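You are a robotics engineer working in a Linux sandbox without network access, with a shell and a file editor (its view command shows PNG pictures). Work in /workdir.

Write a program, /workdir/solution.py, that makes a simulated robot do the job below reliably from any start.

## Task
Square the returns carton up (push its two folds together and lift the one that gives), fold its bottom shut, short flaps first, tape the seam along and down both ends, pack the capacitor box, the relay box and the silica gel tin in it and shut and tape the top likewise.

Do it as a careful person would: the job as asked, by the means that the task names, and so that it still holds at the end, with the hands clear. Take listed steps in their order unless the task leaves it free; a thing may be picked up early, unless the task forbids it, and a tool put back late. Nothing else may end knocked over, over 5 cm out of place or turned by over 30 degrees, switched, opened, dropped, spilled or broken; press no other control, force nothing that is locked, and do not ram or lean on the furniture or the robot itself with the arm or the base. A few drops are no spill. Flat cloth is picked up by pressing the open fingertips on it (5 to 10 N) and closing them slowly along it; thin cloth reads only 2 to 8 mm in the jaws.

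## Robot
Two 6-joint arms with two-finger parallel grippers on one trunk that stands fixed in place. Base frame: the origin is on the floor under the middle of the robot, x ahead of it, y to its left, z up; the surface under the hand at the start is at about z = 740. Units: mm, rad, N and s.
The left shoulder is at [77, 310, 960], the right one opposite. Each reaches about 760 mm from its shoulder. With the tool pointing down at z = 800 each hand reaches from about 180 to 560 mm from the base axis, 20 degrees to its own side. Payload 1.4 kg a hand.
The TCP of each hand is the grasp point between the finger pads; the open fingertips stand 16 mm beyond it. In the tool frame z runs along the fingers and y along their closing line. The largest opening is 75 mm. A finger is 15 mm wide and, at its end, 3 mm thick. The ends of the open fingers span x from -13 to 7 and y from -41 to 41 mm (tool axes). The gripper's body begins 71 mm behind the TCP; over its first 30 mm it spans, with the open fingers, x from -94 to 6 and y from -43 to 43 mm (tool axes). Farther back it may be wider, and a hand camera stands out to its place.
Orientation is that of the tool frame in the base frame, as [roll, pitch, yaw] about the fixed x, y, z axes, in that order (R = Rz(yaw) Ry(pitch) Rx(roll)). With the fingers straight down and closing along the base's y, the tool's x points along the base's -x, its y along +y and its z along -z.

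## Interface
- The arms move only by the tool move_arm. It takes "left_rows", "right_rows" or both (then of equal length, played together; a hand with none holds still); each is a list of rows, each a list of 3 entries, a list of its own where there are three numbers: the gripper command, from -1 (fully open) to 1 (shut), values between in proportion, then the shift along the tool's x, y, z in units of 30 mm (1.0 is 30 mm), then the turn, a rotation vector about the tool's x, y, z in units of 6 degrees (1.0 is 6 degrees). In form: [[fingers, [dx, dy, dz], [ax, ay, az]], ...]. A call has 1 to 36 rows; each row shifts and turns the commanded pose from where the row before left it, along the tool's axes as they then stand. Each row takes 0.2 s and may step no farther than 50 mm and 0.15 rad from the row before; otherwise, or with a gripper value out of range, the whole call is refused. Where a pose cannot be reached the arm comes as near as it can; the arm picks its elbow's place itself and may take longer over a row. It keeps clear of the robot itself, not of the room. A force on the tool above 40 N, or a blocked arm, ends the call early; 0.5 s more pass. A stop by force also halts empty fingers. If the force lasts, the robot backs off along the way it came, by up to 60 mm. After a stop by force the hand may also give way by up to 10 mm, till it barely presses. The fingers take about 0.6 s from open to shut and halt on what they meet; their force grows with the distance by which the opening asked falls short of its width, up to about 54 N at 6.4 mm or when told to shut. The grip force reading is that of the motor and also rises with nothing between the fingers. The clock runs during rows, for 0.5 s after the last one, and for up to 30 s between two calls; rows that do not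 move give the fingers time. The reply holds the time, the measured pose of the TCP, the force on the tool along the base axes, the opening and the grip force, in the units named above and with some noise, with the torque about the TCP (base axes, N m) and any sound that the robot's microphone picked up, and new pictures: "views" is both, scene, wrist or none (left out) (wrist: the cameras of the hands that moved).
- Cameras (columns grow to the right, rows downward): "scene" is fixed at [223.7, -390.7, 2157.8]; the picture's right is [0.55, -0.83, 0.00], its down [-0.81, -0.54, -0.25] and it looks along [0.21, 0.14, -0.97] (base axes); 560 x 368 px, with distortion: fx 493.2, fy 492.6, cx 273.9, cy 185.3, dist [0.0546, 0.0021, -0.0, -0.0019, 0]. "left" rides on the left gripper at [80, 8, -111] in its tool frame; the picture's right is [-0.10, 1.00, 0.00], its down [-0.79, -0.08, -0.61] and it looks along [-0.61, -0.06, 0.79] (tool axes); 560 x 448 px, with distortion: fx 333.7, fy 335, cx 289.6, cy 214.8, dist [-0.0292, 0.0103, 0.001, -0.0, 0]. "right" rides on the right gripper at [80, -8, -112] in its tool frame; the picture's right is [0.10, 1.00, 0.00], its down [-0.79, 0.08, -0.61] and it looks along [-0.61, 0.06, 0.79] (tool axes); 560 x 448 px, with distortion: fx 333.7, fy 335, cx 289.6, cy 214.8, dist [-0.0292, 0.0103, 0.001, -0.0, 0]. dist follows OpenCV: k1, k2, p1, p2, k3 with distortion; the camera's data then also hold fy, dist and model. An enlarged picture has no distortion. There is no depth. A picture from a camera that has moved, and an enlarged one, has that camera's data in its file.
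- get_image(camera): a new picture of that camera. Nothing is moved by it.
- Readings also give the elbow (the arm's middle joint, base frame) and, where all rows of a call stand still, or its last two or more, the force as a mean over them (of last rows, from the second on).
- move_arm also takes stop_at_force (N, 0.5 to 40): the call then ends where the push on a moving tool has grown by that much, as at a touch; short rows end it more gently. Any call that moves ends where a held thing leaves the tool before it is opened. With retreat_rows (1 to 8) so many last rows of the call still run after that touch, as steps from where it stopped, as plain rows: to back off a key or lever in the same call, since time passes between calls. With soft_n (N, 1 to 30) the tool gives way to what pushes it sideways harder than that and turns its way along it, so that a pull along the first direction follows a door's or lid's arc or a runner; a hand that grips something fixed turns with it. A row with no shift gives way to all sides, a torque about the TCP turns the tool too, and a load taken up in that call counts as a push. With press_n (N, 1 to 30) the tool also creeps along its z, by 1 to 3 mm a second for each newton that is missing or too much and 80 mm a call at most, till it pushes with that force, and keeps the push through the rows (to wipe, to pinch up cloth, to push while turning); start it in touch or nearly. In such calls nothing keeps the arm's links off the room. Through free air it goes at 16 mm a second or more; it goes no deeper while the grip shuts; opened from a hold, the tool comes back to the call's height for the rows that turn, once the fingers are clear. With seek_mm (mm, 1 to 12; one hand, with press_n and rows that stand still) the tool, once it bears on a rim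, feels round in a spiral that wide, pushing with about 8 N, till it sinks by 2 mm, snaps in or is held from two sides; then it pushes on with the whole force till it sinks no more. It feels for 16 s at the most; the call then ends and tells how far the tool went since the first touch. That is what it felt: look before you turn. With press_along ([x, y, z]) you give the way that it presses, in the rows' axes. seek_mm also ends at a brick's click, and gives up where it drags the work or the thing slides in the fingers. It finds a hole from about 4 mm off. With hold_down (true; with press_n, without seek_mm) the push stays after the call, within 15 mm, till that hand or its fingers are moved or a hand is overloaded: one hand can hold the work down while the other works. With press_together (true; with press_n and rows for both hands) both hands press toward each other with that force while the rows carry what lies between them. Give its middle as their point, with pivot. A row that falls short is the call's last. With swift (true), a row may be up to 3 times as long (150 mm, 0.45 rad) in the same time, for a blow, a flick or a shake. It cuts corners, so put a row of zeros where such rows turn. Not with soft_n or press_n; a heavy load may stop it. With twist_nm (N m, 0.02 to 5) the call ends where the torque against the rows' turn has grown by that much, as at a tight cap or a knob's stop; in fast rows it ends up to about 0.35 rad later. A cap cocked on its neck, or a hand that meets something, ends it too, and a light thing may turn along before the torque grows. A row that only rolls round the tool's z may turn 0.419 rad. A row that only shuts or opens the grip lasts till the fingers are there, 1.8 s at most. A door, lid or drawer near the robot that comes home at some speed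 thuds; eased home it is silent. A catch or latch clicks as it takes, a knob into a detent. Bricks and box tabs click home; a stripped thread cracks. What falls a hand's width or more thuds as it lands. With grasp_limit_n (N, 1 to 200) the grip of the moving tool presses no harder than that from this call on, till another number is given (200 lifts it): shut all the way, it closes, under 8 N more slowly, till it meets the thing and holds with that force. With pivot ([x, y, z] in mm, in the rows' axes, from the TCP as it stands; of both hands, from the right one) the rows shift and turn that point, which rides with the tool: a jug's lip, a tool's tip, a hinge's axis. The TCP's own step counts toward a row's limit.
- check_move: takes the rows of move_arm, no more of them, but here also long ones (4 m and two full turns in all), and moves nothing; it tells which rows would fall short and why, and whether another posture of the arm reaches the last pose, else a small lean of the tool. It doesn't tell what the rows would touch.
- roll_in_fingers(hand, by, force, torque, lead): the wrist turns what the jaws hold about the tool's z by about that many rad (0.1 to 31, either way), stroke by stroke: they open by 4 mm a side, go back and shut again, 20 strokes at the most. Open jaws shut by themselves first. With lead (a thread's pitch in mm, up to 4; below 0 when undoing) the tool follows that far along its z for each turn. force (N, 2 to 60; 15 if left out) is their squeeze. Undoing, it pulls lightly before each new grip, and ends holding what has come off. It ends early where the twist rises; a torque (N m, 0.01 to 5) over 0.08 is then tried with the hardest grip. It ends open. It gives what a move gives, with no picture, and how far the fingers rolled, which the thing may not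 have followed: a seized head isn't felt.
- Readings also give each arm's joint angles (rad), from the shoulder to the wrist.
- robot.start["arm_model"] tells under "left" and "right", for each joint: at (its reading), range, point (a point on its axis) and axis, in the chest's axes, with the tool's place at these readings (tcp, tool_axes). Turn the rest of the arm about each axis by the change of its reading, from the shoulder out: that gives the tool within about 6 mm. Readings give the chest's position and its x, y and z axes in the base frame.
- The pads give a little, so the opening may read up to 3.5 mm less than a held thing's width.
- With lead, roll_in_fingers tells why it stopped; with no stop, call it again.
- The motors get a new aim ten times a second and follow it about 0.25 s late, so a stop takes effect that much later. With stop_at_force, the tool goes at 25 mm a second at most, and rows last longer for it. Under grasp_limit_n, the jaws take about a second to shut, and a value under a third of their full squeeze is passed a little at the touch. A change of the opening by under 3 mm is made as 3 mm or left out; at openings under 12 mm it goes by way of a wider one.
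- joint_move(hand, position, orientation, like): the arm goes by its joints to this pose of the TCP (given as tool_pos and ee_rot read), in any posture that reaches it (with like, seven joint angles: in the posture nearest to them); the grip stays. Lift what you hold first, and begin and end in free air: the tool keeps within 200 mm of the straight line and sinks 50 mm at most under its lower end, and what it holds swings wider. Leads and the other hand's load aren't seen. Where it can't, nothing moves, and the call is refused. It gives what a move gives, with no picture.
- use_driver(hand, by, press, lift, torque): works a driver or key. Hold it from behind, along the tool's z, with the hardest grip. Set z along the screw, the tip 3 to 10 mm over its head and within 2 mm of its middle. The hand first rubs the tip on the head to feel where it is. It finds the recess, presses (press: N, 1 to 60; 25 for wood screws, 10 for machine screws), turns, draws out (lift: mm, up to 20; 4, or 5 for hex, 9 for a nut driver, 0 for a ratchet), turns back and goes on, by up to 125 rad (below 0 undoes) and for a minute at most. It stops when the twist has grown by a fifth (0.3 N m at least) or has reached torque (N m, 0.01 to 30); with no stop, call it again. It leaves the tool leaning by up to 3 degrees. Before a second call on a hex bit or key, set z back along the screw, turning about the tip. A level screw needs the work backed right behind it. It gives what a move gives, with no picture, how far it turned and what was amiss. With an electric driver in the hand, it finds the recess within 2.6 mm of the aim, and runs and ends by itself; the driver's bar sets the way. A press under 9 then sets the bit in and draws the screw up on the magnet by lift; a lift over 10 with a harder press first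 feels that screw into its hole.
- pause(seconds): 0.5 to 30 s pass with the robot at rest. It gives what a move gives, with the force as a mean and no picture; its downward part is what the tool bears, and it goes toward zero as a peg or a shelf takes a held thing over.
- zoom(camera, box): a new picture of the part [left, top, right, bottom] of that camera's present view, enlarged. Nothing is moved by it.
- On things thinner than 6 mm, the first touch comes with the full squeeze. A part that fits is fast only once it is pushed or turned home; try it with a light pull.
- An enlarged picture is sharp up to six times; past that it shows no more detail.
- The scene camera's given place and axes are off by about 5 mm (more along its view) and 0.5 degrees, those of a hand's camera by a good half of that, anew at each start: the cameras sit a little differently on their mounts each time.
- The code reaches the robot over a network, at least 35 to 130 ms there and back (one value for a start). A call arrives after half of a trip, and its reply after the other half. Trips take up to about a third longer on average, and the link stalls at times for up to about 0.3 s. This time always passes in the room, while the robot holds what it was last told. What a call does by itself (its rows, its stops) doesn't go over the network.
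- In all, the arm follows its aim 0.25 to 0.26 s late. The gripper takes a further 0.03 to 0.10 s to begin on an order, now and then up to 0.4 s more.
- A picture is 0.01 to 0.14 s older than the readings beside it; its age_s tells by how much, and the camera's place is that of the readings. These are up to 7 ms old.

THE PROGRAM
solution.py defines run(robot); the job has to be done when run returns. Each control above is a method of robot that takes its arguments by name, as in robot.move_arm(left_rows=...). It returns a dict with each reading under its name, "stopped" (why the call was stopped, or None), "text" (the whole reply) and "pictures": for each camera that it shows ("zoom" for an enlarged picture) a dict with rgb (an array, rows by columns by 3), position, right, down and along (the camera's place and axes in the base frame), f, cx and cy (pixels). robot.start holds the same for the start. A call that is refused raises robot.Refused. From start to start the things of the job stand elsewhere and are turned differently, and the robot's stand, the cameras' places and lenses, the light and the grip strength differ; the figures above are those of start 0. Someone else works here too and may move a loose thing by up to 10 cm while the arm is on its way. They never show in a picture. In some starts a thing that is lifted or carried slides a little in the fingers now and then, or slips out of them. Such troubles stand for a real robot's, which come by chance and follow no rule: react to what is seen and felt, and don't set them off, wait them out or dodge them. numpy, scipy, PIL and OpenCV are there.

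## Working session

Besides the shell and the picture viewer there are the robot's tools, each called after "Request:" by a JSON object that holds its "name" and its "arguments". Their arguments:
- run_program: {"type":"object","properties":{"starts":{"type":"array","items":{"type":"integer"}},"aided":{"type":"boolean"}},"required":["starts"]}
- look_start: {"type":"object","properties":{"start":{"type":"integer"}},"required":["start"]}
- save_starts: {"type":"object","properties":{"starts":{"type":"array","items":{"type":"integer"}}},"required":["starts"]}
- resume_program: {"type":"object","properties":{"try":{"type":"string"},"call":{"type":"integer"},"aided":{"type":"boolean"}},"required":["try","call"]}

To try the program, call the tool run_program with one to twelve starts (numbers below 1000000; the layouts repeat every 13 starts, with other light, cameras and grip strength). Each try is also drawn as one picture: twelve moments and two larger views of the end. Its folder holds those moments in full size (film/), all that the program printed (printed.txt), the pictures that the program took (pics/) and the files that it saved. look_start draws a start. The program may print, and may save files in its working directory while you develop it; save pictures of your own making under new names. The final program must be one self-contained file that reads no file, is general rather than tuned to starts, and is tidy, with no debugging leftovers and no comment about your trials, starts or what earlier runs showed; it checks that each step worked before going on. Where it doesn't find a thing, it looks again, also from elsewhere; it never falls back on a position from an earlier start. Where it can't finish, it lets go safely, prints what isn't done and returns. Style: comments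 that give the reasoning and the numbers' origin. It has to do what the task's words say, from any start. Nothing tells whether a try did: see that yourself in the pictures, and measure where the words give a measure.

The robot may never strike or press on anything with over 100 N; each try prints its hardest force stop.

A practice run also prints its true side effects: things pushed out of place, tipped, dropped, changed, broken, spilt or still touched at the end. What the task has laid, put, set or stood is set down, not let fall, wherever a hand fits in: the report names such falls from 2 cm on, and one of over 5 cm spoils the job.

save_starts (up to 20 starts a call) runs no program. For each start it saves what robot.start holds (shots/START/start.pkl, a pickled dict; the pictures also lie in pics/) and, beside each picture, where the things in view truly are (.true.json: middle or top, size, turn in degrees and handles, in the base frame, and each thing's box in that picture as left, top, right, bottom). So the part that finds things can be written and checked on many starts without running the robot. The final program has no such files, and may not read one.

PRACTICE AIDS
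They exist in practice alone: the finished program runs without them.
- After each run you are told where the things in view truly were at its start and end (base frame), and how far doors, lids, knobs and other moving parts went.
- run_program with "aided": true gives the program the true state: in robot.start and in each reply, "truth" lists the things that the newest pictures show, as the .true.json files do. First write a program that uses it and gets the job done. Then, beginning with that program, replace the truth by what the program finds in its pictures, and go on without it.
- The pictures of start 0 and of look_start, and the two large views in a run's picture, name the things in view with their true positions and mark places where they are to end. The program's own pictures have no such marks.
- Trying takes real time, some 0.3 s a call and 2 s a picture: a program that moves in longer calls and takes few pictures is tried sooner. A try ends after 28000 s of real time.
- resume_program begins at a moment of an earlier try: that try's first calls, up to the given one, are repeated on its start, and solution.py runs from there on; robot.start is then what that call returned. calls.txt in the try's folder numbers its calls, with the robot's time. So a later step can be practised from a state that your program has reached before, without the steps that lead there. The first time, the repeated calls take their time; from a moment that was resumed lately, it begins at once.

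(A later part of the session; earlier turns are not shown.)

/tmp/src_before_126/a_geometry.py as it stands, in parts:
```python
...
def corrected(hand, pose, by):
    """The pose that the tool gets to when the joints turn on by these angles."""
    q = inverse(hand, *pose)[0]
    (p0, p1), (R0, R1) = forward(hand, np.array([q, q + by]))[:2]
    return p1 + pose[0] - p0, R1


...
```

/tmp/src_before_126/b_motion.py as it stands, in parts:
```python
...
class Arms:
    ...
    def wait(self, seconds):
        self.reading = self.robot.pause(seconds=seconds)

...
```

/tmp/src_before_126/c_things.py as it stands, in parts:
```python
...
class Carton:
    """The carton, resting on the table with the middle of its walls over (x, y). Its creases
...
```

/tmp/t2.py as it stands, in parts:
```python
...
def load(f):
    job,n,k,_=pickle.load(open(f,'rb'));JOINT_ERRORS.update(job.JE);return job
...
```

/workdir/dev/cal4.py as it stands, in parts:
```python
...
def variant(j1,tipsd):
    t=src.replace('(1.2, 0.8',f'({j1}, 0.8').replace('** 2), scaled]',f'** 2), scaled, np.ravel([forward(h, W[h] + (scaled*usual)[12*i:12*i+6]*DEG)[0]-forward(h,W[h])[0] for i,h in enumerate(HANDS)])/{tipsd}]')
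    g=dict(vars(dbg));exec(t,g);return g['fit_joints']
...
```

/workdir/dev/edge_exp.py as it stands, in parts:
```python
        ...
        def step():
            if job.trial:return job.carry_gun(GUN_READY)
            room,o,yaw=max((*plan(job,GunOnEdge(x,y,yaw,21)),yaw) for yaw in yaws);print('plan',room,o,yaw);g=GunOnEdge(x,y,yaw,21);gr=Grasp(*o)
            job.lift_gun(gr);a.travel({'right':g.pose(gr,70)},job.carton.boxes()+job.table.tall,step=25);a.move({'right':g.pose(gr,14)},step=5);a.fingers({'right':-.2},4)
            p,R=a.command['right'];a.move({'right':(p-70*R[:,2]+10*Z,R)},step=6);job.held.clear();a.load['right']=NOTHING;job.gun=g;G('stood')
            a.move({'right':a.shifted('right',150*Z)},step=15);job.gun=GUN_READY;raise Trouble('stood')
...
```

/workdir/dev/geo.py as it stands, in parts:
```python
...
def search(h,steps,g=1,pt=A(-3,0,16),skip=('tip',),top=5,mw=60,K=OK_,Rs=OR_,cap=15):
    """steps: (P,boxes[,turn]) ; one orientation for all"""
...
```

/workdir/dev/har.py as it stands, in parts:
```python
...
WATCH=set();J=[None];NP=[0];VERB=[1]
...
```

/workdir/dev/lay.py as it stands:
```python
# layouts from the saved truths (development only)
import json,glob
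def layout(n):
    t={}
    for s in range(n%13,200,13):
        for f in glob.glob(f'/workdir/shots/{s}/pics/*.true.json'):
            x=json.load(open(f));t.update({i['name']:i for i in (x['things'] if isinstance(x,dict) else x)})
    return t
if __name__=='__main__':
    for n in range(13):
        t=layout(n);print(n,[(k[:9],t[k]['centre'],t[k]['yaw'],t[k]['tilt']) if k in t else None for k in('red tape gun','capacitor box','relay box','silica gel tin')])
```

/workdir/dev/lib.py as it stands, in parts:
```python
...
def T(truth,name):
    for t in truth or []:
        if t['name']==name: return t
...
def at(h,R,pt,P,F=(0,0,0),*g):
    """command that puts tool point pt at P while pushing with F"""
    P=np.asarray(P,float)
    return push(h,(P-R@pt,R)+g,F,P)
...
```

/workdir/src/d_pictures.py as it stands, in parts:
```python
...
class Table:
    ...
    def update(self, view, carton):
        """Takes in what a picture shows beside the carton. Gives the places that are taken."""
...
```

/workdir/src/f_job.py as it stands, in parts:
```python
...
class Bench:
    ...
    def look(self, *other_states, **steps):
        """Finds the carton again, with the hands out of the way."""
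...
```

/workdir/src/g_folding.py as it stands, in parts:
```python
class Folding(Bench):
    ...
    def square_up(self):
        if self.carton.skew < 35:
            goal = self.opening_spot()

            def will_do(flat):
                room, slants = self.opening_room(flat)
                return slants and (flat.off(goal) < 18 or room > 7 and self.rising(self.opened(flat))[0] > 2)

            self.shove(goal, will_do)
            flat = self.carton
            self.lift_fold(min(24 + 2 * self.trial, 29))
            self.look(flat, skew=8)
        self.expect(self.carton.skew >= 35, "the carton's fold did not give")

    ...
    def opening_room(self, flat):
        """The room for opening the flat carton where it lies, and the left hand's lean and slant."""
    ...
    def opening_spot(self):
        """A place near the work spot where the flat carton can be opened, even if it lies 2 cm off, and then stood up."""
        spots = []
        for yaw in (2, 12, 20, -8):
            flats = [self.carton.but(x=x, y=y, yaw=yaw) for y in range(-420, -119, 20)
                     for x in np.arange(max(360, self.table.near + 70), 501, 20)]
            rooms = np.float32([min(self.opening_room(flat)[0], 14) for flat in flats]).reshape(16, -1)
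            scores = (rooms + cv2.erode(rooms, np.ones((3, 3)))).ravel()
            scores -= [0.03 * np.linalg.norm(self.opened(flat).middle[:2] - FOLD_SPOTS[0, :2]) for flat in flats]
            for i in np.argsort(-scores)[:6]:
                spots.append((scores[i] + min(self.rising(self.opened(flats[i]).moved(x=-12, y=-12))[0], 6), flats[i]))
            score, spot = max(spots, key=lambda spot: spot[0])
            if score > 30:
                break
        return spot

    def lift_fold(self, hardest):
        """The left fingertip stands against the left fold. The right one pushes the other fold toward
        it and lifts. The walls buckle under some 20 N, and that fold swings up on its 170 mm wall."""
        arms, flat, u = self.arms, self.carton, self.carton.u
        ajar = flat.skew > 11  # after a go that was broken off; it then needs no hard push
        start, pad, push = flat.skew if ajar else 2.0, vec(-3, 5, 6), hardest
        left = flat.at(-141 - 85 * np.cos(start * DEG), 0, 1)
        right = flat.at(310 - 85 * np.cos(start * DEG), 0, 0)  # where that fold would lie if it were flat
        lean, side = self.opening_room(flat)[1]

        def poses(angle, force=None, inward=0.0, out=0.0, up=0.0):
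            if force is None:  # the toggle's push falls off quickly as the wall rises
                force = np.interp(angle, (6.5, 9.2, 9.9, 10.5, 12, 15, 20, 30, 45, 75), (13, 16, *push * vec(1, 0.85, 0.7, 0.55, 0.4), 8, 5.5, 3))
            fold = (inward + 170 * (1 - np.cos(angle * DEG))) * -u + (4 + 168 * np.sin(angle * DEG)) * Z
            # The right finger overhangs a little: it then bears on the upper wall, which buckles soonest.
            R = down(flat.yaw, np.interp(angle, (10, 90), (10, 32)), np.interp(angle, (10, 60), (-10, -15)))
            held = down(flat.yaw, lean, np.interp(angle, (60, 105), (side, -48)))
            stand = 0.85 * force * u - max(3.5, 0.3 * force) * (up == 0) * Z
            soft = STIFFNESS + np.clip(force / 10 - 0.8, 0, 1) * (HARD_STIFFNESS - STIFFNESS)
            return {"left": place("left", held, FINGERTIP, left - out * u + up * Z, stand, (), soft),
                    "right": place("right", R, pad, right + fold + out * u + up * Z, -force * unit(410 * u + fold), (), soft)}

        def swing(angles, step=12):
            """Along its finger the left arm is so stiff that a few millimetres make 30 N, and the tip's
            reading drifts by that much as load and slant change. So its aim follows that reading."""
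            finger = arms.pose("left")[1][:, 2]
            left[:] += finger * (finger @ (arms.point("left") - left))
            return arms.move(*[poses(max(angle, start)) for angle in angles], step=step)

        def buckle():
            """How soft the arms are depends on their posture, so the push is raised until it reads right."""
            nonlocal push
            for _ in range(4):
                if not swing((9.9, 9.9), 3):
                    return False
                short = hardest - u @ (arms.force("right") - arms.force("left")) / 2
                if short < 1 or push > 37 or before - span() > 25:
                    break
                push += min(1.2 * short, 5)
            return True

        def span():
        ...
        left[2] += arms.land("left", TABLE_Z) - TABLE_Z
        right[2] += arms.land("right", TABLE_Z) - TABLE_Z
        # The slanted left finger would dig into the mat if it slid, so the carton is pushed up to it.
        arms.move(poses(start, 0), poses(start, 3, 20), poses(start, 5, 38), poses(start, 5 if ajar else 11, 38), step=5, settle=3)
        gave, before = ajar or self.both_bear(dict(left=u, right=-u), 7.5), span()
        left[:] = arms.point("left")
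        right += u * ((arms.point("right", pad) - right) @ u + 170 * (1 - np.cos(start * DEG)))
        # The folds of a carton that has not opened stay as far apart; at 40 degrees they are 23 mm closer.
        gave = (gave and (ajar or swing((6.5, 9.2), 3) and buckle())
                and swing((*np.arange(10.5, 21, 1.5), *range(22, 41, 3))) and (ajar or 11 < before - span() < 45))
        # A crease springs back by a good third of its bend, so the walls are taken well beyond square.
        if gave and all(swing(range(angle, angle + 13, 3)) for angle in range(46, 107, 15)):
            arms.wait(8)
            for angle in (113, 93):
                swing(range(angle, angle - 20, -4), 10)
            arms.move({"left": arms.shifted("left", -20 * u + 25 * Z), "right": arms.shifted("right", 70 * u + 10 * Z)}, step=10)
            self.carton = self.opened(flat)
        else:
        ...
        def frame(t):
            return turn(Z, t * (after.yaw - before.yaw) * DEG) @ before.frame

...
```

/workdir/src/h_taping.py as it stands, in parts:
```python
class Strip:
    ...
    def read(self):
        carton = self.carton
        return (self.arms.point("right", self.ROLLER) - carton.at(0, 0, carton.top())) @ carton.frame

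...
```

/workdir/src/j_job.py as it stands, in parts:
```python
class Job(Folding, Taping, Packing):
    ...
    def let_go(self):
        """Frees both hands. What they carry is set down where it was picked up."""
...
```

```bash
cd /workdir; grep -v "back_off\|match_gun\|fit v.*G(\|   gun" runs/128_start17/out.txt | cut -c1-200 | head -120
```

```text
ck (np.float64(0.23000000000004803), '/workdir/runs/126_start17/ck_1.idx')
resumed /workdir/runs/126_start17/ck_1.pkl 81.4 81.3
== 1 open the carton call=53 t=81 real=0 cpu=1
  shove C(420,-360,y20,p0,s2) -> C(420,-360,y20,p0,s2) [(array([-160.,    0.,   10.]), array([ 0.4,  0.3, -0.8])), (array([160.,   0.,  10.]), array([ 0.,  0., -1.]))]
   fit v010_fit C(413,-350,y-8,p0,s2) 0.023
  land:109 STOP t=108 | l [ 436 -202  749] e=[0 0 0] F=[0 2 1]
   land left 749
  land:109 STOP t=110 | r [ 388 -516  754] e=[0 0 0] F=[0 0 0]
   land right 754
  slide:220 t=112 | l [ 435 -202  746] e=[ 10 -11  13] F=[ 1 -1  6] | r [ 388 -515  754] e=[ 0 -3  4] F=[0 2 8]
  slide:225 t=113 | l [ 436 -202  746] e=[ 10 -11  13] F=[ 1 -2  5] | r [ 388 -515  754] e=[ 0 -3  4] F=[0 0 8]
  slide:225 t=115 | l [ 421 -202  746] e=[ 14 -11  14] F=[ 2 -1  3] | r [ 401 -515  754] e=[-8 -1  4] F=[-3  0  3]
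  slide:225 t=116 | l [ 403 -204  746] e=[ 16 -10  16] F=[-1  3  6] | r [ 422 -517  754] e=[-14  -3   7] F=[-4  0  7]
  slide:225 t=117 | l [ 383 -209  746] e=[ 15 -10  17] F=[1 1 8] | r [ 449 -515  754] e=[-13  -5   8] F=[-3  0  7]
  slide:225 t=119 | l [ 366 -215  745] e=[ 15 -10  16] F=[-1  4  9] | r [ 474 -509  754] e=[-12  -5   9] F=[ 0 -4  9]
  slide:225 t=120 | l [ 367 -215  746] e=[ 15 -10  15] F=[0 2 8] | r [ 474 -509  753] e=[-12  -6   8] F=[-2 -1  9]
  slide:234 t=121 | l [ 367 -215  746] e=[ 15 -11  15] F=[ 0 -2  6] | r [ 474 -509  754] e=[-12  -7   7] F=[ 0 -4  7]
  slide:238 t=123 | l [ 368 -217  772] e=[ 1 -2 -2] F=[ 0  0 -2] | r [ 474 -509  781] e=[ 0  0 -1] F=[-1  0 -1]
   fit v011_fit C(420,-366,y19,p0,s2) 0.035
  look t=130 C(420,-366,y19,p0,s2)
   T  [ 395 -285  742] y19 t0 mid=[ 423. -365.]
   fit v012_fit C(415,-355,y19,p0,s2) 0.019
  land:109 STOP t=139 | l [ 345 -153  739] e=[0 0 0] F=[ 0 -1  0]
   land left 739
  land:109 STOP t=142 | r [ 495 -583  744] e=[0 0 0] F=[0 0 2]
   land right 744
  lift_fold:107 t=147 | l [ 343 -153  740] e=[ -8  13 -11] F=[-1  6  2] | r [ 492 -541  744] e=[ 17 -26   7] F=[ 1 -6  0]
  swing:85 t=150 | l [ 341 -152  740] e=[-14  27 -21] F=[-3 13  4] | r [ 492 -535  762] e=[ 34 -46   6] F=[  6 -14   0]
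  swing:85 t=154 | l [ 340 -151  741] e=[-25  44 -39] F=[-5 16  7] | r [ 486 -528  764] e=[ 52 -70   4] F=[  8 -20   2]
  swing:85 t=156 | l [ 339 -151  742] e=[-29  51 -49] F=[-6 20  9] | r [ 484 -525  764] e=[ 61 -85   1] F=[  9 -24   3]
  swing:85 t=161 | l [ 336 -146  739] e=[-8 10 -6] F=[-2  6  2] | r [ 485 -514  852] e=[ 18 -25  10] F=[ 5 -9  1]
  lift_fold:124 t=164 | l [ 329 -127  740] e=[-1  1 -1] F=[ 0  1 -2] | r [ 498 -550  854] e=[0 2 0] F=[-3  3 -1]
  lift_fold:124 t=167 | l [ 322 -103  781] e=[1 0 1] F=[-1  1 -1] | r [ 512 -591  893] e=[-1  2 -1] F=[-3  2  0]
   fit v013_fit C(410,-340,y21,p0,s2) 0.037
  look t=172 C(410,-340,y21,p0,s2)
   T  [ 383 -259  742] y21 t0 mid=[ 413. -338.]
Trying to open the carton: the carton's fold did not give.
   fit v014_fit C(410,-340,y21,p0,s2) 0.037
  look t=179 C(410,-340,y21,p0,s2)
   T  [ 383 -259  742] y21 t0 mid=[ 413. -338.]
   fit v017_fit C(405,-328,y21,p0,s2) 0.019
Trying to open the carton: the carton has been moved.
   fit v018_fit C(410,-340,y21,p0,s2) 0.037
  look t=218 C(410,-340,y21,p0,s2)
   T  [ 383 -259  742] y21 t0 mid=[ 413. -338.]
   fit v021_fit C(405,-328,y21,p0,s2) 0.020
  land:109 STOP t=243 | l [ 330 -129  739] e=[0 0 0] F=[0 0 0]
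   land left 739
  land:109 STOP t=246 | r [ 491 -557  744] e=[0 0 0] F=[ 1 -1  2]
   land right 744
  lift_fold:107 t=251 | l [ 329 -128  741] e=[ -8  14 -11] F=[-1  5  0] | r [ 484 -514  742] e=[ 14 -27   5] F=[ 1 -7  1]
  swing:85 t=255 | l [ 328 -127  740] e=[-16  27 -22] F=[-4 12  6] | r [ 483 -508  763] e=[ 32 -45   7] F=[  6 -12   1]
  swing:85 t=259 | l [ 328 -127  742] e=[-29  49 -47] F=[-6 18  9] | r [ 478 -501  764] e=[ 61 -81   2] F=[  8 -23   3]
  swing:85 t=262 | l [ 327 -127  742] e=[-33  56 -58] F=[-7 23  9] | r [ 477 -498  762] e=[ 70 -95  -4] F=[  9 -27   4]
   | stopped in row 5 (right hand): the arm was blocked; the commanded pose is now the measured one
  swing:85 STOP t=263 | l [ 324 -123  740] e=[0 0 0] F=[ 1 -1  0] | r [ 486 -510  765] e=[0 0 0] F=[0 0 1]
  lift_fold:124 t=265 | l [ 319 -109  743] e=[ 2 -4  1] F=[ 1 -1 -1] | r [ 490 -534  762] e=[-10  13  -5] F=[-4  2  0]
  lift_fold:124 t=268 | l [312 -88 784] e=[ 1 -3  1] F=[ 1 -2 -1] | r [ 496 -565  795] e=[-9 10 -7] F=[-2  2  0]
   fit v022_fit C(403,-320,y22,p0,s2) 0.036
  look t=273 C(403,-320,y22,p0,s2)
   T  [ 375 -240  742] y22 t0 mid=[ 407. -319.]
Trying to open the carton: the carton's fold did not give.
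   fit v023_fit C(403,-320,y22,p0,s2) 0.036
  look t=280 C(403,-320,y22,p0,s2)
   T  [ 375 -240  742] y22 t0 mid=[ 407. -319.]
  shove C(420,-360,y20,p0,s2) -> C(420,-360,y20,p0,s2) [(array([-160., -100.,   10.]), array([ 0.4, -0.3, -0.8])), (array([160., 100.,  10.]), array([ 0.4,  0.3, -0.8]))]
   fit v026_fit C(401,-315,y22,p0,s2) 0.053
  land:109 STOP t=306 | l [ 250 -211  750] e=[0 0 0] F=[ 2 -2  0]
   land left 750
  land:109 STOP t=309 | r [ 557 -431  754] e=[0 0 0] F=[1 0 1]
   land right 754
  slide:220 t=311 | l [ 252 -209  747] e=[ -3 -10  13] F=[0 1 7] | r [ 557 -429  752] e=[10 -6 11] F=[ 1 -1  5]
  slide:225 t=312 | l [ 252 -209  747] e=[ -3 -10  13] F=[1 0 7] | r [ 557 -429  752] e=[10 -6 11] F=[1 1 4]
  slide:225 t=314 | l [ 261 -226  747] e=[ -5 -10  13] F=[-3  5  8] | r [ 566 -448  751] e=[12 -3 13] F=[-2  4 10]
  slide:225 t=315 | l [ 273 -242  747] e=[-4 -9 13] F=[-2  4  8] | r [ 571 -472  752] e=[12 -3 12] F=[-2  3  7]
  slide:225 t=316 | l [ 272 -243  747] e=[-4 -9 13] F=[-2  4  7] | r [ 571 -473  752] e=[13 -2 12] F=[0 5 9]
  slide:234 t=317 | l [ 272 -243  747] e=[-4 -9 13] F=[-2  5  8] | r [ 571 -473  752] e=[13 -1 12] F=[0 3 6]
  slide:238 t=319 | l [ 272 -244  774] e=[ 0 -1 -1] F=[ 2 -5 -2] | r [ 570 -472  777] e=[-1  1 -3] F=[ 0  0 -1]
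   fit v027_fit C(422,-357,y21,p0,s2) 0.038
  look t=326 C(422,-357,y21,p0,s2)
   T  [ 395 -276  742] y21 t0 mid=[ 425. -355.]
   fit v028_fit C(417,-346,y21,p0,s2) 0.019
Trying to open the carton: the carton has been moved.
   fit v029_fit C(422,-357,y21,p0,s2) 0.037
  look t=346 C(422,-357,y21,p0,s2)
   T  [ 395 -276  742] y21 t0 mid=[ 425. -355.]
   fit v032_fit C(417,-346,y21,p0,s2) 0.019
  land:109 STOP t=372 | l [ 340 -146  740] e=[0 0 0] F=[ 0 -1  0]
   land left 740
  land:109 STOP t=374 | r [ 504 -573  744] e=[0 0 0] F=[0 0 3]
   land right 744
  lift_fold:107 t=379 | l [ 340 -146  741] e=[ -8  13 -11] F=[-2  5  1] | r [ 498 -531  743] e=[ 16 -27   6] F=[ 4 -6  1]
  swing:85 t=382 | l [ 338 -145  740] e=[-16  26 -22] F=[-3 11  6] | r [ 496 -525  763] e=[ 31 -46   7] F=[  3 -10   1]
  swing:85 t=388 | l [ 338 -146  742] e=[-30  50 -49] F=[-7 20  8] | r [ 491 -518  764] e=[ 63 -86   1] F=[ 10 -24   4]
   | stopped in row 9 (right hand): the arm was blocked; the commanded pose is now the measured one
  swing:85 STOP t=390 | l [ 335 -142  740] e=[0 0 0] F=[ 2 -1  0] | r [ 501 -529  765] e=[0 0 0] F=[-1  0  0]
  lift_fold:124 t=392 | l [ 330 -127  743] e=[ 2 -4  0] F=[ 1 -2  0] | r [ 504 -554  763] e=[-11  11  -4] F=[-2  1  1]
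  lift_fold:124 t=394 | l [ 323 -106  783] e=[ 2 -3  0] F=[ 1 -2  0] | r [ 510 -586  796] e=[-9  9 -7] F=[-1  1  0]
   fit v033_fit C(416,-338,y22,p0,s2) 0.037
  look t=401 C(416,-338,y22,p0,s2)
   T  [ 387 -258  742] y22 t0 mid=[ 419. -337.]
Trying to open the carton: the carton's fold did not give.
   fit v034_fit C(416,-338,y22,p0,s2) 0.037
  look t=407 C(416,-338,y22,p0,s2)
   T  [ 387 -258  742] y22 t0 mid=[ 419. -337.]
   fit v037_fit C(411,-326,y22,p0,s2) 0.019
  land:109 STOP t=434 | l [ 331 -129  739] e=[0 0 0] F=[0 0 1]
   land left 739
  land:109 STOP t=437 | r [ 503 -554  744] e=[0 0 0] F=[0 0 2]
   land right 744
  lift_fold:107 t=442 | l [ 330 -129  740] e=[ -8  13 -11] F=[-1  5  1] | r [ 495 -512  743] e=[ 16 -28   6] F=[ 3 -7  1]
  swing:85 t=445 | l [ 329 -128  740] e=[-16  27 -22] F=[-4 13  6] | r [ 493 -505  762] e=[ 32 -45   6] F=[  7 -12   0]
  swing:85 t=450 | l [ 330 -129  741] e=[-31  50 -50] F=[-7 22 12] | r [ 487 -499  763] e=[ 64 -84   1] F=[ 10 -23   4]
   | stopped in row 9 (right hand): the arm was blocked; the commanded pose is now the measured one
  swing:85 STOP t=453 | l [ 327 -124  740] e=[0 0 0] F=[ 2 -1  1] | r [ 498 -510  767] e=[0 0 0] F=[0 0 0]
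  lift_fold:124 t=455 | l [ 323 -108  743] e=[ 4 -3  1] F=[ 2 -3 -1] | r [ 500 -532  764] e=[-12  14  -4] F=[-3  1  1]
  lift_fold:124 t=457 | l [316 -88 783] e=[ 3 -3  1] F=[ 0 -1  0] | r [ 507 -563  797] e=[-10  11  -7] F=[0 0 1]
   fit v038_fit C(410,-320,y23,p0,s2) 0.036
  look t=463 C(410,-320,y23,p0,s2)
   T  [ 379 -241  742] y23 t0 mid=[ 412. -319.]
```

```bash
cd /workdir; for d in runs/1[0-2][0-9]_start*; do f=$d/out.txt; [ -f $f ] || f=$d/printed.txt; n=$(grep -c "fold did not give" $f); [ "$n" -gt 0 ] && echo "$d $n"; done; echo; ls -d runs/*_start17; echo; ls -d runs/1[0-2][0-9]_start* | wc -l; cat dev/trace.py | head -30; python3 dev/trace.py 128_start17 143 162 | cut -c1-200
```

```text
runs/101_start121 2
runs/102_start134 4
runs/128_start17 5

runs/051_start17
runs/052_start17
runs/053_start17
runs/056_start17
runs/059_start17
runs/126_start17
runs/128_start17

119
# trace.py RUN_startS t0 t1: tips per call
import sys;sys.path.insert(0,'/workdir/dev')
from dbg import *
f=open(f'/workdir/runs/{sys.argv[1]}/log.pkl','rb');t0,t1=map(float,sys.argv[2:4]);hs=[h for h in HANDS if len(sys.argv)<5 or h[0] in sys.argv[4]]
try:
  while 1:
    c,g,r=pickle.load(f)
    if r['clock']>t1:break
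    if r['clock']>t0:
        o=f"{r['clock']:.0f}"
        for h in hs:
            R=Rotation.from_euler('xyz',r[h+'_ee_rot']).as_matrix();p=vec(*r[h+'_tool_pos'])+R@FINGERTIP
            o+=f" | {p.round(1)} cmd {(c[h][0]+c[h][1]@FINGERTIP).round().astype(int)} F{np.round(r[h+'_wrist_force']).astype(int)} w{r[h+'_grip_width']}"
        print(o)
except EOFError:pass
147 | [ 347.1 -165.3  751.3] cmd [ 352 -167  751] F[-1  6  2] w0.0 | [ 493.  -541.2  743.3] cmd [ 474 -513  737] F[ 1 -6  0] w0.0
150 | [ 345.2 -164.4  751.6] cmd [ 357 -180  763] F[-3 13  4] w0.0 | [ 492.6 -535.2  761.7] cmd [ 456 -486  755] F[  6 -14   0] w0.0
154 | [ 343.5 -163.6  752.5] cmd [ 367 -197  783] F[-5 16  7] w0.0 | [ 486.5 -528.3  763. ] cmd [ 431 -454  760] F[  8 -20   2] w0.0
156 | [ 343.  -163.1  752.8] cmd [ 370 -205  794] F[-6 20  9] w0.0 | [ 485.3 -525.5  762.8] cmd [ 420 -436  763] F[  9 -24   3] w0.0
161 | [ 340.1 -158.6  750.2] cmd [ 345 -157  746] F[-2  6  2] w0.0 | [ 486.2 -514.3  851.4] cmd [ 467 -487  841] F[ 5 -9  1] w0.0
```

```bash
cd /workdir; for s in 563; do awk '/^== 1/{f=1} /^== 2/{exit} f' runs/126_start$s/out.txt | grep "swing\|lift_fold\|look" | cut -c1-200; done; grep -n "joints" runs/126_start17/out.txt runs/126_start563/out.txt | cut -c1-250; awk '/^def place/{f=1} f{print} /return/{if(f)exit}' src/a_geometry.py; grep -n "STIFFNESS" src/a_geometry.py
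```

```text
  look t=120 C(362,-365,y-8,p0,s2)
  lift_fold:107 t=136 | l [ 388 -144  745] e=[12 15 -8] F=[1 9 4] | r [ 348 -559  744] e=[  7 -35   6] F=[ -1 -10  -1]
  swing:85 t=139 | l [ 386 -145  745] e=[ 19  26 -14] F=[ 3 13  5] | r [ 349 -554  765] e=[ 12 -52   7] F=[ -3 -14   0]
  swing:85 t=142 | l [ 385 -147  746] e=[ 27  39 -25] F=[ 6 18  5] | r [ 348 -549  766] e=[ 19 -78   4] F=[ -1 -23   3]
  swing:85 t=144 | l [ 384 -147  746] e=[ 32  43 -29] F=[ 6 20  6] | r [ 349 -547  766] e=[ 21 -89   2] F=[ -3 -25   4]
  swing:85 t=148 | l [ 387 -142  744] e=[10  9 -2] F=[2 7 5] | r [ 353 -519  848] e=[  6 -19   6] F=[-1 -6  1]
  swing:85 t=150 | l [ 388 -142  744] e=[8 5 0] F=[0 5 4] | r [ 358 -479  885] e=[  6 -13   6] F=[ 0 -4  3]
  swing:85 t=151 | l [ 388 -141  743] e=[7 3 2] F=[0 5 5] | r [ 363 -440  904] e=[  6 -10   6] F=[ 2 -3  3]
  swing:85 t=153 | l [ 388 -141  743] e=[6 3 2] F=[-2  8  8] | r [ 369 -394  911] e=[ 5 -6  6] F=[ 0 -2  4]
  swing:85 t=155 | l [ 387 -141  743] e=[6 2 2] F=[0 4 5] | r [ 373 -346  905] e=[ 4 -2  4] F=[-2  0  0]
  swing:85 t=157 | l [ 387 -141  743] e=[6 2 2] F=[0 5 4] | r [ 375 -308  888] e=[ 1 -5  3] F=[ 0 -2  0]
  swing:85 t=168 | l [ 384 -145  744] e=[ 3 -2  3] F=[0 1 0] | r [ 368 -360  905] e=[2 0 1] F=[ 0  0 -1]
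  swing:85 t=171 | l [ 384 -146  743] e=[ 3 -2  2] F=[-2  2  2] | r [ 360 -418  901] e=[1 1 1] F=[0 0 0]
  lift_fold:119 t=173 | l [ 385 -126  766] e=[ 2 -2  0] F=[ 1 -1 -1] | r [ 348 -487  910] e=[-1  1  0] F=[-2  1  0]
  look t=179 C(369,-297,y-7,p0,s82)
runs/126_start17/out.txt:4:      joints [ 0.7  0.5  0.6  1.9 -0.5 -0.7] [-0.9  0.  -0.5  0.9  2.2 -0.4] [-4.5 -8.9  0. ] 0.9448377927289494
runs/126_start563/out.txt:4:      joints [ 1.1  0.2  0.6  2.3 -0.5 -0.2] [-0.8 -0.1  0.1  0.2  2.1 -0.8] [-16.3  -2.9   0. ] 0.8976757603005003
def place(hand, R, point, where, force=None, weights=(), stiffness=STIFFNESS):
    """The command that brings a point of the tool to a place. It lies so far beyond that the
    soft joints push with `force` there and bear the weights ((tool point, N), ...)."""
    p = where - R @ point
    loads = [(p + R @ at, newtons * Z) for at, newtons in weights] + ([] if force is None else [(where, force)])
    if not loads:
        return p, R
68:STIFFNESS, HARD_STIFFNESS = vec(280, 350, 350, 30, 11.5, 9), vec(300, 350, 350, 15, 12, 9.5)
131:def place(hand, R, point, where, force=None, weights=(), stiffness=STIFFNESS):
```

```bash
cd /workdir; cat > /tmp/t4.py <<'EOF'
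import glob,re,sys
import numpy as np
rows=[]
for d in sorted(glob.glob('/workdir/runs/*_start*')):
    n,s=map(int,re.findall(r'(\d+)_start(\d+)',d)[0])
    if n<100:continue
    try:L=open(d+'/out.txt').read().split('\n')
    except:continue
    pose=None;cur=[];on=False
    for l in L:
        if l.startswith('== '):on=l.startswith('== 1 ') or l.startswith('== 2 ')
        m=re.search(r'C\(([-\d]+),([-\d]+),y([-\d]+),p0,s(\d+)\)',l)
        if 'swing:' in l and on:
            F=[np.array(list(map(float,f.split()))) for f in re.findall(r'F=\[([^\]]*)\]',l)]
            cur.append((round(np.hypot(*F[0][:2])),round(np.hypot(*F[1][:2])),'STOP' in l))
        elif m and 'look' in l:
            if cur:
                k=int(np.argmax([c[1] for c in cur]))
                rows.append((s%13,n,s,pose,m.group(4),[c[:2] for c in cur[1:k+1]],any(c[2] for c in cur)));cur=[]
            pose=m.groups()[:3]
        elif m:pose=m.groups()[:3]
for r in sorted(rows):
    if r[0]==4 or int(r[4])<35 or len(r[5])>=3:print(*r)
print(len(rows))
import collections
for k in range(13):print(k,[max(c[1] for c in r[5]) for r in rows if r[0]==k and r[5] and int(r[4])>35])
EOF
python3 /tmp/t4.py
```

```text
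0 101 117 ('478', '-198', '11') 67 [(18, 20), (19, 21), (20, 22), (26, 24)] False
1 101 118 ('471', '-204', '12') 74 [(16, 17), (21, 19), (22, 21), (22, 24)] False
1 102 131 ('483', '-186', '11') 67 [(18, 20), (23, 22), (22, 22), (21, 23)] False
2 101 119 ('431', '-198', '23') 64 [(15, 15), (22, 19), (20, 22), (22, 25)] False
2 102 132 ('421', '-198', '23') 67 [(15, 19), (20, 21), (23, 22), (22, 23)] False
2 119 171 ('428', '-182', '20') 72 [(21, 23), (21, 25), (20, 25), (24, 27)] False
2 126 548 ('435', '-200', '20') 72 [(23, 21), (19, 24), (22, 25)] False
3 101 120 ('437', '-272', '-0') 74 [(24, 20), (23, 23), (24, 24)] False
3 102 133 ('457', '-253', '8') 68 [(20, 19), (19, 20), (23, 24)] False
3 109 146 ('456', '-251', '5') 73 [(21, 22), (22, 23), (25, 26)] False
4 101 121 ('424', '-288', '-10') 78 [(24, 25), (27, 26), (28, 29)] False
4 102 134 ('388', '-303', '22') 2 [(12, 16), (17, 18), (17, 22), (17, 23)] False
4 102 134 ('404', '-333', '21') 2 [(16, 17), (16, 18), (19, 21)] False
4 102 134 ('409', '-325', '22') 2 [(14, 15), (17, 20)] False
4 102 134 ('410', '-330', '23') 2 [(16, 20), (17, 21)] False
4 102 134 ('418', '-291', '12') 70 [(16, 19), (16, 21)] False
4 103 134 ('391', '-305', '20') 64 [(19, 19), (23, 26)] False
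4 109 147 ('431', '-309', '12') 78 [(19, 21), (24, 23)] False
4 112 160 ('380', '-304', '12') 64 [(20, 21), (22, 24)] False
4 119 160 ('379', '-300', '11') 66 [(19, 21), (21, 22), (22, 27)] False
4 124 511 ('448', '-284', '13') 68 [(20, 19), (21, 25), (23, 26)] False
4 124 524 ('446', '-286', '11') 76 [(21, 22), (23, 24), (23, 25)] False
4 124 563 ('395', '-306', '18') 61 [(17, 19), (21, 23), (20, 25), (23, 28)] False
4 125 511 ('449', '-282', '12') 71 [(20, 19), (22, 24)] False
4 125 524 ('456', '-297', '12') 70 [(20, 25), (20, 23), (25, 26)] False
4 125 563 ('366', '-301', '-7') 78 [(20, 22), (21, 25)] False
4 126 524 ('456', '-302', '13') 70 [(21, 23), (24, 25)] False
4 126 563 ('369', '-297', '-7') 82 [(19, 23), (21, 25)] False
4 128 17 ('403', '-320', '22') 2 [(19, 24), (24, 28)] True
4 128 17 ('410', '-320', '23') 2 [(23, 25)] True
4 128 17 ('410', '-340', '21') 2 [(17, 22), (21, 26)] False
4 128 17 ('416', '-338', '22') 2 [(21, 26)] True
4 128 17 ('416', '-338', '23') 2 [(23, 24)] True
5 102 135 ('461', '-143', '9') 70 [(22, 22), (22, 23), (22, 23), (23, 26)] False
5 119 161 ('463', '-142', '7') 73 [(21, 22), (22, 24), (24, 25)] False
6 102 136 ('452', '-58', '16') 74 [(21, 23), (22, 23), (24, 25)] False
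7 101 124 ('451', '-218', '0') 69 [(18, 22), (21, 22), (24, 24)] False
8 102 138 ('429', '-227', '1') 73 [(21, 21), (22, 23), (22, 23), (21, 26)] False
8 119 164 ('433', '-229', '-1') 80 [(22, 24), (21, 22), (24, 25)] False
10 119 166 ('428', '-175', '-9') 78 [(22, 23), (21, 24), (25, 25)] False
95
0 [24, 25, 25, 25, 26, 26, 25, 26, 24, 26]
1 [24, 23, 24, 22, 25, 24, 23, 24, 25]
2 [25, 23, 24, 27, 25, 25]
3 [24, 24, 26, 26, 24]
4 [29, 21, 26, 23, 24, 27, 26, 25, 28, 24, 26, 25, 25, 25]
5 [25, 26, 25, 25]
6 [25, 25, 26, 25, 24, 25, 25, 25]
7 [24, 23, 25]
8 [24, 26, 25, 25]
9 [23, 24, 26, 24, 24]
10 [25, 25, 28, 25, 25]
11 [23, 24, 24, 24, 26, 23, 26, 26]
12 [24, 26, 26, 27, 26]
```

```bash
cd /workdir; cat > /tmp/t5.py <<'EOF'
import sys;sys.path.insert(0,'/workdir/dev')
from dbg import *
import glob,re
def go(d):
    L=open(d+'/out.txt').read().split('\n');pose=None;cur=[];ev=[]
    for l in L:
        if l.startswith('== 3'):break
        m=re.search(r'C\(([-\d]+),([-\d]+),y([-\d]+),p0,s(\d+)\)',l)
        if 'swing:' in l:
            F=[np.array(list(map(float,f.split()))) for f in re.findall(r'F=\[([^\]]*)\]',l)]
            cur.append((np.hypot(*F[1][:2]),float(re.search(r't=(\d+)',l).group(1))))
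        elif m and 'look' in l:
            if cur:ev.append((pose,int(m.group(4)),max(cur)[1]));cur=[]
            pose=tuple(map(int,m.groups()[:3]))
        elif m and 'fit' in l and not cur:pose=tuple(map(int,m.groups()[:3]))
    try:job=pickle.load(open(d+'/ck_1.pkl','rb'))[0]
    except:return
    JOINT_ERRORS.update(job.JE)
    f=open(d+'/log.pkl','rb');R=[]
    try:
        while 1:
            c,g,r=pickle.load(f);R.append(r)
            if r['clock']>ev[-1][2]+2:break
    except (EOFError,IndexError):pass
    for pose,sk,t in ev:
        r=min(R,key=lambda r:abs(r['clock']-t));c=Carton(*pose,0,2);o=f"{d[14:]:14s} {pose} s{sk:3d}"
        for h in HANDS:
            p,Q=corrected(h,(vec(*r[h+'_tool_pos']),Rotation.from_euler('xyz',r[h+'_ee_rot']).as_matrix()),JOINT_ERRORS[h])
            A=c.frame.T@Q;tp=(p+Q@FINGERTIP-c.at(0,0,0))@c.frame;F=vec(*r[h+'_wrist_force'])@c.frame
            I=lambda v:str(np.round(v).astype(int).tolist()).replace(' ','')
            o+=f" | z{I(np.degrees(np.arcsin(A[:2,2])))} rl{np.degrees(np.arctan2(A[1,1],-A[0,1])):.0f} tip{I(tp)} F{I(F)}"
        print(o)
for d in sorted(glob.glob('/workdir/runs/*_start*')):
    n,s=map(int,re.findall(r'(\d+)_start(\d+)',d)[0])
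    if n>=101 and (s%13==4 or n>=124) and os.path.exists(d+'/out.txt'):
        try:go(d)
        except Exception as e:print(d,repr(e))
EOF
OMP_NUM_THREADS=1 python3 /tmp/t5.py
```

```text
101_start121   (405, -312, -7) s 78 | z[32,10] rl-2 tip[-219,-30,2] F[-28,1,10] | z[4,21] rl-0 tip[171,48,32] F[29,3,5]
102_start134   (419, -366, 19) s  2 | z[31,4] rl-3 tip[-237,-9,4] F[-20,1,8] | z[4,20] rl1 tip[167,46,22] F[21,-1,2]
102_start134   (405, -338, 21) s  2 | z[30,1] rl-3 tip[-242,-14,2] F[-17,-1,7] | z[4,21] rl1 tip[161,48,21] F[23,2,2]
102_start134   (423, -363, 21) s  2 | z[30,2] rl-3 tip[-242,-13,2] F[-21,0,6] | z[4,20] rl1 tip[162,43,22] F[20,0,3]
102_start134   (425, -363, 21) s  2 | z[30,2] rl-4 tip[-239,-16,2] F[-19,-1,6] | z[4,21] rl1 tip[164,47,23] F[21,1,3]
102_start134   (441, -364, 12) s 70 | z[31,4] rl-3 tip[-238,-53,2] F[-17,-2,6] | z[2,23] rl-0 tip[155,57,27] F[21,3,4]
103_start134   (419, -365, 20) s 64 | z[33,5] rl0 tip[-229,-1,2] F[-22,2,8] | z[7,12] rl0 tip[177,9,24] F[25,1,3]
109_start147   (446, -376, 10) s 78 | z[30,24] rl0 tip[-225,-12,6] F[-24,0,10] | z[7,12] rl-1 tip[174,13,29] F[23,0,2]
112_start160   (402, -367, 12) s 64 | z[33,5] rl0 tip[-232,-4,5] F[-22,1,9] | z[7,12] rl-0 tip[167,10,22] F[25,-1,4]
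119_start160   (402, -367, 12) s 66 | z[33,4] rl0 tip[-233,-4,5] F[-22,3,9] | z[7,12] rl-0 tip[166,9,23] F[26,1,3]
124_start157   (494, -252, 9) s 70 | z[33,3] rl0 tip[-223,-15,-2] F[-23,-1,8] | z[8,13] rl-0 tip[168,12,31] F[24,1,3]
124_start507   (460, -267, 2) s 75 | z[27,35] rl1 tip[-227,-12,9] F[-23,1,8] | z[7,12] rl-1 tip[167,10,24] F[26,0,4]
124_start511   (461, -344, 12) s 68 | z[31,24] rl1 tip[-224,-10,6] F[-22,4,8] | z[6,13] rl-1 tip[174,14,29] F[26,-1,4]
124_start513   (491, -96, 4) s 81 | z[28,34] rl1 tip[-217,-10,5] F[-22,3,4] | z[8,11] rl-1 tip[182,4,23] F[24,3,2]
124_start520   (501, -261, 1) s 75 | z[30,24] rl1 tip[-218,-12,5] F[-22,3,8] | z[8,13] rl-1 tip[177,16,27] F[25,2,2]
124_start524   (460, -342, 12) s 76 | z[28,34] rl1 tip[-219,-7,7] F[-23,0,11] | z[7,12] rl-0 tip[180,9,26] F[25,1,4]
124_start557   (418, -287, -7) s 71 | z[32,14] rl1 tip[-223,-8,8] F[-22,2,9] | z[7,12] rl-1 tip[178,12,29] F[26,2,4]
124_start558   (476, -227, -1) s 78 | z[28,34] rl1 tip[-214,-8,5] F[-22,0,6] | z[8,11] rl-1 tip[191,7,28] F[27,3,3]
124_start559   (483, -263, 1) s 70 | z[42,2] rl-2 tip[-222,-19,8] F[-25,-1,8] | z[7,13] rl-1 tip[172,13,26] F[26,1,3]
124_start563   (416, -358, 19) s 61 | z[32,5] rl1 tip[-221,-1,4] F[-22,2,7] | z[6,12] rl-0 tip[179,9,22] F[28,0,3]
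125_start157   (504, -251, 11) s 67 | z[33,2] rl-0 tip[-223,-14,-2] F[-23,-3,11] | z[8,13] rl0 tip[168,11,32] F[23,3,2]
125_start511   (462, -343, 11) s 71 | z[30,24] rl1 tip[-225,-12,5] F[-23,1,8] | z[7,13] rl-1 tip[176,13,29] F[24,-2,4]
125_start520   (500, -258, 1) s 76 | z[27,34] rl1 tip[-217,-8,5] F[-23,-2,12] | z[9,12] rl-1 tip[180,15,29] F[24,0,3]
125_start524   (461, -343, 12) s 70 | z[30,24] rl0 tip[-221,-8,7] F[-25,2,10] | z[7,12] rl-1 tip[176,13,29] F[26,-1,3]
125_start557   (421, -288, -6) s 65 | z[42,2] rl-2 tip[-227,-23,6] F[-25,-3,8] | z[7,13] rl-1 tip[172,16,30] F[26,2,4]
125_start558   (476, -226, -1) s 81 | z[27,35] rl1 tip[-214,-11,5] F[-23,0,9] | z[8,11] rl-1 tip[192,7,28] F[27,0,3]
125_start559   (484, -263, 2) s 71 | z[42,3] rl0 tip[-223,-13,7] F[-23,1,8] | z[7,12] rl-1 tip[169,12,27] F[26,1,4]
125_start563   (363, -357, -7) s 78 | z[31,24] rl1 tip[-211,-7,4] F[-21,3,7] | z[7,12] rl-0 tip[190,12,26] F[25,0,4]
126_start157   (505, -253, 10) s 68 | z[34,3] rl-0 tip[-224,-15,-1] F[-21,2,10] | z[8,13] rl-1 tip[166,12,32] F[24,4,3]
126_start500   (493, -94, 5) s 86 | z[28,34] rl1 tip[-219,-7,4] F[-22,2,7] | z[8,11] rl-1 tip[183,4,24] F[25,1,3]
126_start502   (435, -309, -2) s 73 | z[32,14] rl0 tip[-224,-15,5] F[-22,3,10] | z[7,13] rl-1 tip[176,15,28] F[25,-1,4]
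126_start510   (451, -337, -6) s 80 | z[30,24] rl1 tip[-212,-13,6] F[-22,0,7] | z[8,12] rl-0 tip[185,12,31] F[24,3,3]
126_start524   (460, -341, 12) s 70 | z[28,34] rl1 tip[-219,-5,7] F[-24,0,9] | z[8,12] rl-0 tip[180,12,27] F[25,0,3]
126_start534   (503, -252, 12) s 71 | z[33,3] rl-1 tip[-220,-13,0] F[-23,1,8] | z[7,13] rl-1 tip[172,16,30] F[24,0,3]
126_start539   (495, -100, 4) s 89 | z[27,35] rl1 tip[-220,-9,6] F[-23,-3,13] | z[8,10] rl-2 tip[184,2,24] F[24,3,3]
126_start548   (455, -251, 20) s 72 | z[27,35] rl1 tip[-210,-6,10] F[-22,1,9] | z[7,12] rl-1 tip[191,9,28] F[25,-2,3]
126_start563   (362, -356, -8) s 82 | z[28,34] rl1 tip[-210,-7,6] F[-21,3,6] | z[8,13] rl-1 tip[191,13,26] F[26,1,4]
126_start574   (454, -295, -7) s 77 | z[30,24] rl1 tip[-218,-11,7] F[-24,1,7] | z[8,12] rl-1 tip[184,9,25] F[25,-1,4]
126_start578   (492, -96, 4) s 86 | z[27,35] rl1 tip[-216,-8,6] F[-24,-3,12] | z[8,10] rl-2 tip[185,3,22] F[25,1,4]
128_start17    (415, -355, 19) s  2 | z[32,4] rl-0 tip[-218,-5,2] F[-21,1,9] | z[7,12] rl-0 tip[184,10,24] F[26,1,3]
128_start17    (405, -328, 21) s  2 | z[33,4] rl0 tip[-215,-1,2] F[-24,2,9] | z[7,12] rl-0 tip[185,6,22] F[28,-1,4]
128_start17    (417, -346, 21) s  2 | z[33,4] rl0 tip[-215,-2,2] F[-21,0,8] | z[7,12] rl-1 tip[187,7,24] F[27,1,4]
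128_start17    (411, -326, 22) s  2 | z[33,5] rl-0 tip[-214,-2,1] F[-23,2,12] | z[7,12] rl-0 tip[189,6,23] F[25,1,4]
128_start17    (418, -345, 21) s  2 | z[33,5] rl0 tip[-216,-3,2] F[-23,0,6] | z[7,12] rl0 tip[185,9,25] F[24,-1,4]
```

```bash
cd /workdir; sed -n 1,80p dev/dbg.py | cut -c1-240; ls dev/var | head; cat dev/opn.py | head -30 | cut -c1-200; sed -n 131,150p src/a_geometry.py
```

```text
# development harness: loads the parts of the program and adds logging
import sys,glob,pickle,os
for _f in sorted(glob.glob('/workdir/src/*.py')):
    exec(compile(open(_f).read(),_f,'exec'),globals())
np.set_printoptions(precision=1,suppress=True,linewidth=170)
from lib import project,ray as _ray,onz
_play=Arms.play
WORLD=[]
def _logged(s,paths,settle=1,**k):
    for h,v in paths.items():
        q,m=inverse(h,np.array([a for a,b in v]),np.array([b for a,b in v]))
        if m.min()<.02:print('WARN reach',h,round(m.min(),2),q[m.argmin()]/DEG)
        d=box_gaps(s.balls(h,q),FIXED+WORLD);d[:,[0,1,2,3,10,11,12,13]]=99
        if d.min()<0 and 'stop_at_force' not in k:print('WARN hits',h,round(d.min()),'ball',np.unravel_index(d.argmin(),d.shape)[1],'row',np.unravel_index(d.argmin(),d.shape)[0],'of',len(v))
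    n=max(len(v) for v in paths.values())
    B=[s.balls(h,np.array([inverse(h,*paths[h][min(i,len(paths[h])-1)])[0] if h in paths else s.joints(h) for i in range(n)])) for h in HANDS]
    if ball_gap(*B).min()<3:print('WARN arms',round(ball_gap(*B).min()))
    ok=_play(s,paths,settle,**k)
    ex=[l for l in s.reading['text'].split('\n') if l and not l.startswith(('clock','left_','right_','chest')) and 'allow a turn' not in l and 'as was asked' not in l and not re.fullmatch(r'stops so far: \d+.{0,25}',l)]
    if ex:print('   |',*[e[:170] for e in ex])
    pickle.dump((dict(s.command),dict(s.grip),{k:v for k,v in s.reading.items() if k not in('pictures','truth')}),open('log.pkl','ab'))
    return ok
Arms.play=_logged
def quiet(): sys.stdout=open('out.txt','w',buffering=1)
def resumed(robot,run):
    a=Arms(robot);f=open(glob.glob(f'/workdir/runs/{run:03d}_*' if isinstance(run,int) else f'/workdir/runs/{run}')[0]+'/log.pkl','rb')
    try:
        while True:
            x=pickle.load(f);c,r=x[0],x[-1];g=x[1] if len(x)==3 else {h:1 for h in HANDS}
            if r['clock']<=robot.start['clock']+.3:a.command,a.grip=c,g
    except EOFError:pass
    return a
def one(a,tag,hs=HANDS):
    o=f"{tag} t={a.reading['clock']:.0f}"
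    for h in hs:
        o+=f" | {h[0]} {np.round(a.point(h)).astype(int)} e={np.round(a.pose(h)[0]-a.command[h][0]).astype(int)} F={np.round(a.force(h)).astype(int)}"
        if .5<a.width(h)<74:o+=f" w={a.width(h)}"
    print(o)
def truth(a):
    t=a.robot.check_move(right_rows=[[a.grip['right'],[0,0,0],[0,0,0]]]).get('truth') or []
    return {x['name'].replace('returns carton','').strip() or 'carton':x for x in t}
def state(a,tag='',gun=False):
    t=truth(a);o=[]
    for n,x in sorted(t.items()):
        if 'now' in x:
            if abs(x['now'])>=2 and n!='back wall' and not(n=='right wall' and 'left wall' in t):o.append(''.join(w[0] for w in n.replace('back','k').split()).upper()+f"={x['now']:.0f}")
        elif n=='carton' or gun and 'gun' in n:o.append(f"{n[-3:]}={np.array(x['centre']).astype(int)} y{x['yaw']:.0f} t{x['tilt']}")
        elif 'tape' in n and 'gun' not in n:o.append(str(x))
    print('   S',tag,*o);return t
_n=[0]
def save(a,p,name):
    _n[0]+=1;f=f'v{_n[0]:02d}_{name}';cv2.imwrite(f+'.png',p['rgb'][:,:,::-1]);pickle.dump((p,{k:v for k,v in a.reading.items() if k!='pictures'}),open(f+'.pkl','wb'))
def look(a,pt,size=400,name='s'):
    if not hasattr(a,'sc'):a.sc=a.robot.start['pictures'].get('scene') or a.robot.get_image(camera='scene')['pictures']['scene']
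    c=a.sc;u=project(c,pt);w=size*c['f']/((pt-c['position'])@c['along'])/2;hh,ww=c['rgb'].shape[:2];w2=min(w*ww/hh,ww/2);w=min(w,hh/2)
    x=np.clip(u[0],w2,ww-w2);y=np.clip(u[1],w,hh-w)
    save(a,a.robot.zoom(camera='scene',box=[int(x-w2),int(y-w),int(x+w2),int(y+w)])['pictures']['zoom'],name)
def wrist(a,h,name='w'): save(a,a.robot.get_image(camera=h)['pictures'][h],name)
def sleeve(O,M,th=90,bot=(0,0,0,0),top=(0,0,0,0)):
    import geo
    return [b[:3] for b in geo.carton(O,M,th,bot,top)]
def variant():
    # the n-th try since dev/var was emptied
    if os.getcwd()=='/tmp/mock':return int(os.environ.get('V',0))
    for k in range(99):
        try:os.mkdir(f'/workdir/dev/var/{k}');print('variant',k,os.getcwd());return k
        except FileExistsError:pass
MOCK=os.getcwd().startswith('/tmp/mock')
0
1
2
3
import re,glob,sys,numpy as np
for run in sys.argv[1:]:
  for d in sorted(glob.glob(f'/workdir/runs/{run}_start*')):
    step=0;F=[];c=None;on=0
    for l in open(d+'/out.txt'):
        if l.startswith('== '):step=int(l.split()[1])
        m=re.match(r' +(look t=\d+|fit \S+) (C\(\S+)',l)
        if step>1:break
        if m and not on:c=m[2]
        if 'lift_fold:105' in l:on=1;F=[]
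        if on and re.search('swing:83|lift_fold:105',l):
            f=re.findall(r'F=\[ *(-?\d+) +(-?\d+) +(-?\d+)',l);p=re.findall(r'[lr] \[ *(-?\d+) +(-?\d+) +(-?\d+)',l)
            if len(F)<7 and int(p[1][2])<800:F.append('%.0f/%.0f'%tuple(np.hypot(int(a),int(b)) for a,b,_ in f)+'^'+str(int(p[1][2])-740))
        if on and l.startswith('  look'):print(d[-3:],'L%d'%(int(d[-3:])%13),c,*F,'->',m[2].split(',')[-1]);on=0;c=m[2]
def place(hand, R, point, where, force=None, weights=(), stiffness=STIFFNESS):
    """The command that brings a point of the tool to a place. It lies so far beyond that the
    soft joints push with `force` there and bear the weights ((tool point, N), ...)."""
    p = where - R @ point
    loads = [(p + R @ at, newtons * Z) for at, newtons in weights] + ([] if force is None else [(where, force)])
    if not loads:
        return p, R
    q = inverse(hand, p, R)[0]
    points, axes = forward(hand, q)[2:]
    torque = sum((np.cross(axes, (at - np.array(points)) / 1000) @ f for at, f in loads))
    return forward(hand, q + torque / stiffness)[:2]


def tip(hand, R, where, force=None):
    return place(hand, R, FINGERTIP, where, force)


# ----------------------------------------------------------------------------- clearances
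# The hand as balls (x, y, z, radius in the tool frame), from its given spans and from how
# its fingers and camera look in the pictures. The first four of a finger are its tip.
```

```bash
cd /workdir; ls runs | grep -v "_start[0-9]*$" | head; rm -rf dev/var/*; cat > solution.py <<'EOF'
import sys; sys.path.insert(0,'/workdir/dev')
from har import *
import inspect,textwrap
def patch(name,*subs):
    src=textwrap.dedent(inspect.getsource(getattr(Folding,name)))
    for a,b in subs:
        assert a in src,a
        src=src.replace(a,b)
    ns={};exec(compile(src,'exp','exec'),dbg.__dict__,ns);setattr(Folding,name,ns[name])
def run(robot):
    v=variant()
    if v in(1,2,3):patch('opening_spot',('(2, 12, 20, -8)',str([(12,),(-8,),(2,)][v-1])))
    if v==4:patch('lift_fold',('        return True\n','        arms.wait(8);swing((9.9,),3)\n        return True\n'))
    if v==5:patch('lift_fold',('(6.5, 9.2, 9.9, 10.5, 12, 15, 20, 30','(6.5, 12, 14, 15, 17, 20, 24, 32'),('swing((9.9, 9.9), 3)','swing((14, 14), 3)'),('swing((6.5, 9.2), 3)','swing((6.5, 12), 3)'),('np.arange(10.5, 21, 1.5)','np.arange(15, 21, 1.5)'))
    if v==6:patch('lift_fold',('(10, 60), (-10, -15)','(10, 60), (-20, -15)'))
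    if v==7:patch('lift_fold',('lean, side = self.opening_room(flat)[1]','lean, side = self.opening_room(flat)[1][0], -42'))
    if v==8:patch('lift_fold',('(10.5, 21, 1.5)','(10.5, 21, 1.5)'),('*push * vec(1, 0.85, 0.7, 0.55, 0.4)','*push * vec(1, 1, 0.95, 0.8, 0.5)'))
    WATCH.update(['swing'])
    def attempt(self,name,step):
        self.missed=[]
        for self.trial in (0,1,1):
            try:
                if self.trial and self.gun:self.let_go();self.look()
                step();return True
            except Trouble as t:print('Trying',name,t)
        return False
    Job.attempt=attempt
    go(robot,last=1);print('VARIANT',v)
EOF
for v in 1 4 5 6 7 8; do (cd /workdir; mkdir -p /tmp/mock; V=$v CK=/workdir/runs/126_start17/ck_1.pkl python3 dev/mock.py 6 2>&1 | tail -1; grep -E "FAILED|VARIANT" /tmp/mock/out.txt); done
```

```text
mock end END t=249
VARIANT 1
mock end END t=256
VARIANT 4
mock end END t=251
VARIANT 5
mock end END t=249
VARIANT 6
mock end END t=252
VARIANT 7
mock end END t=251
VARIANT 8
```

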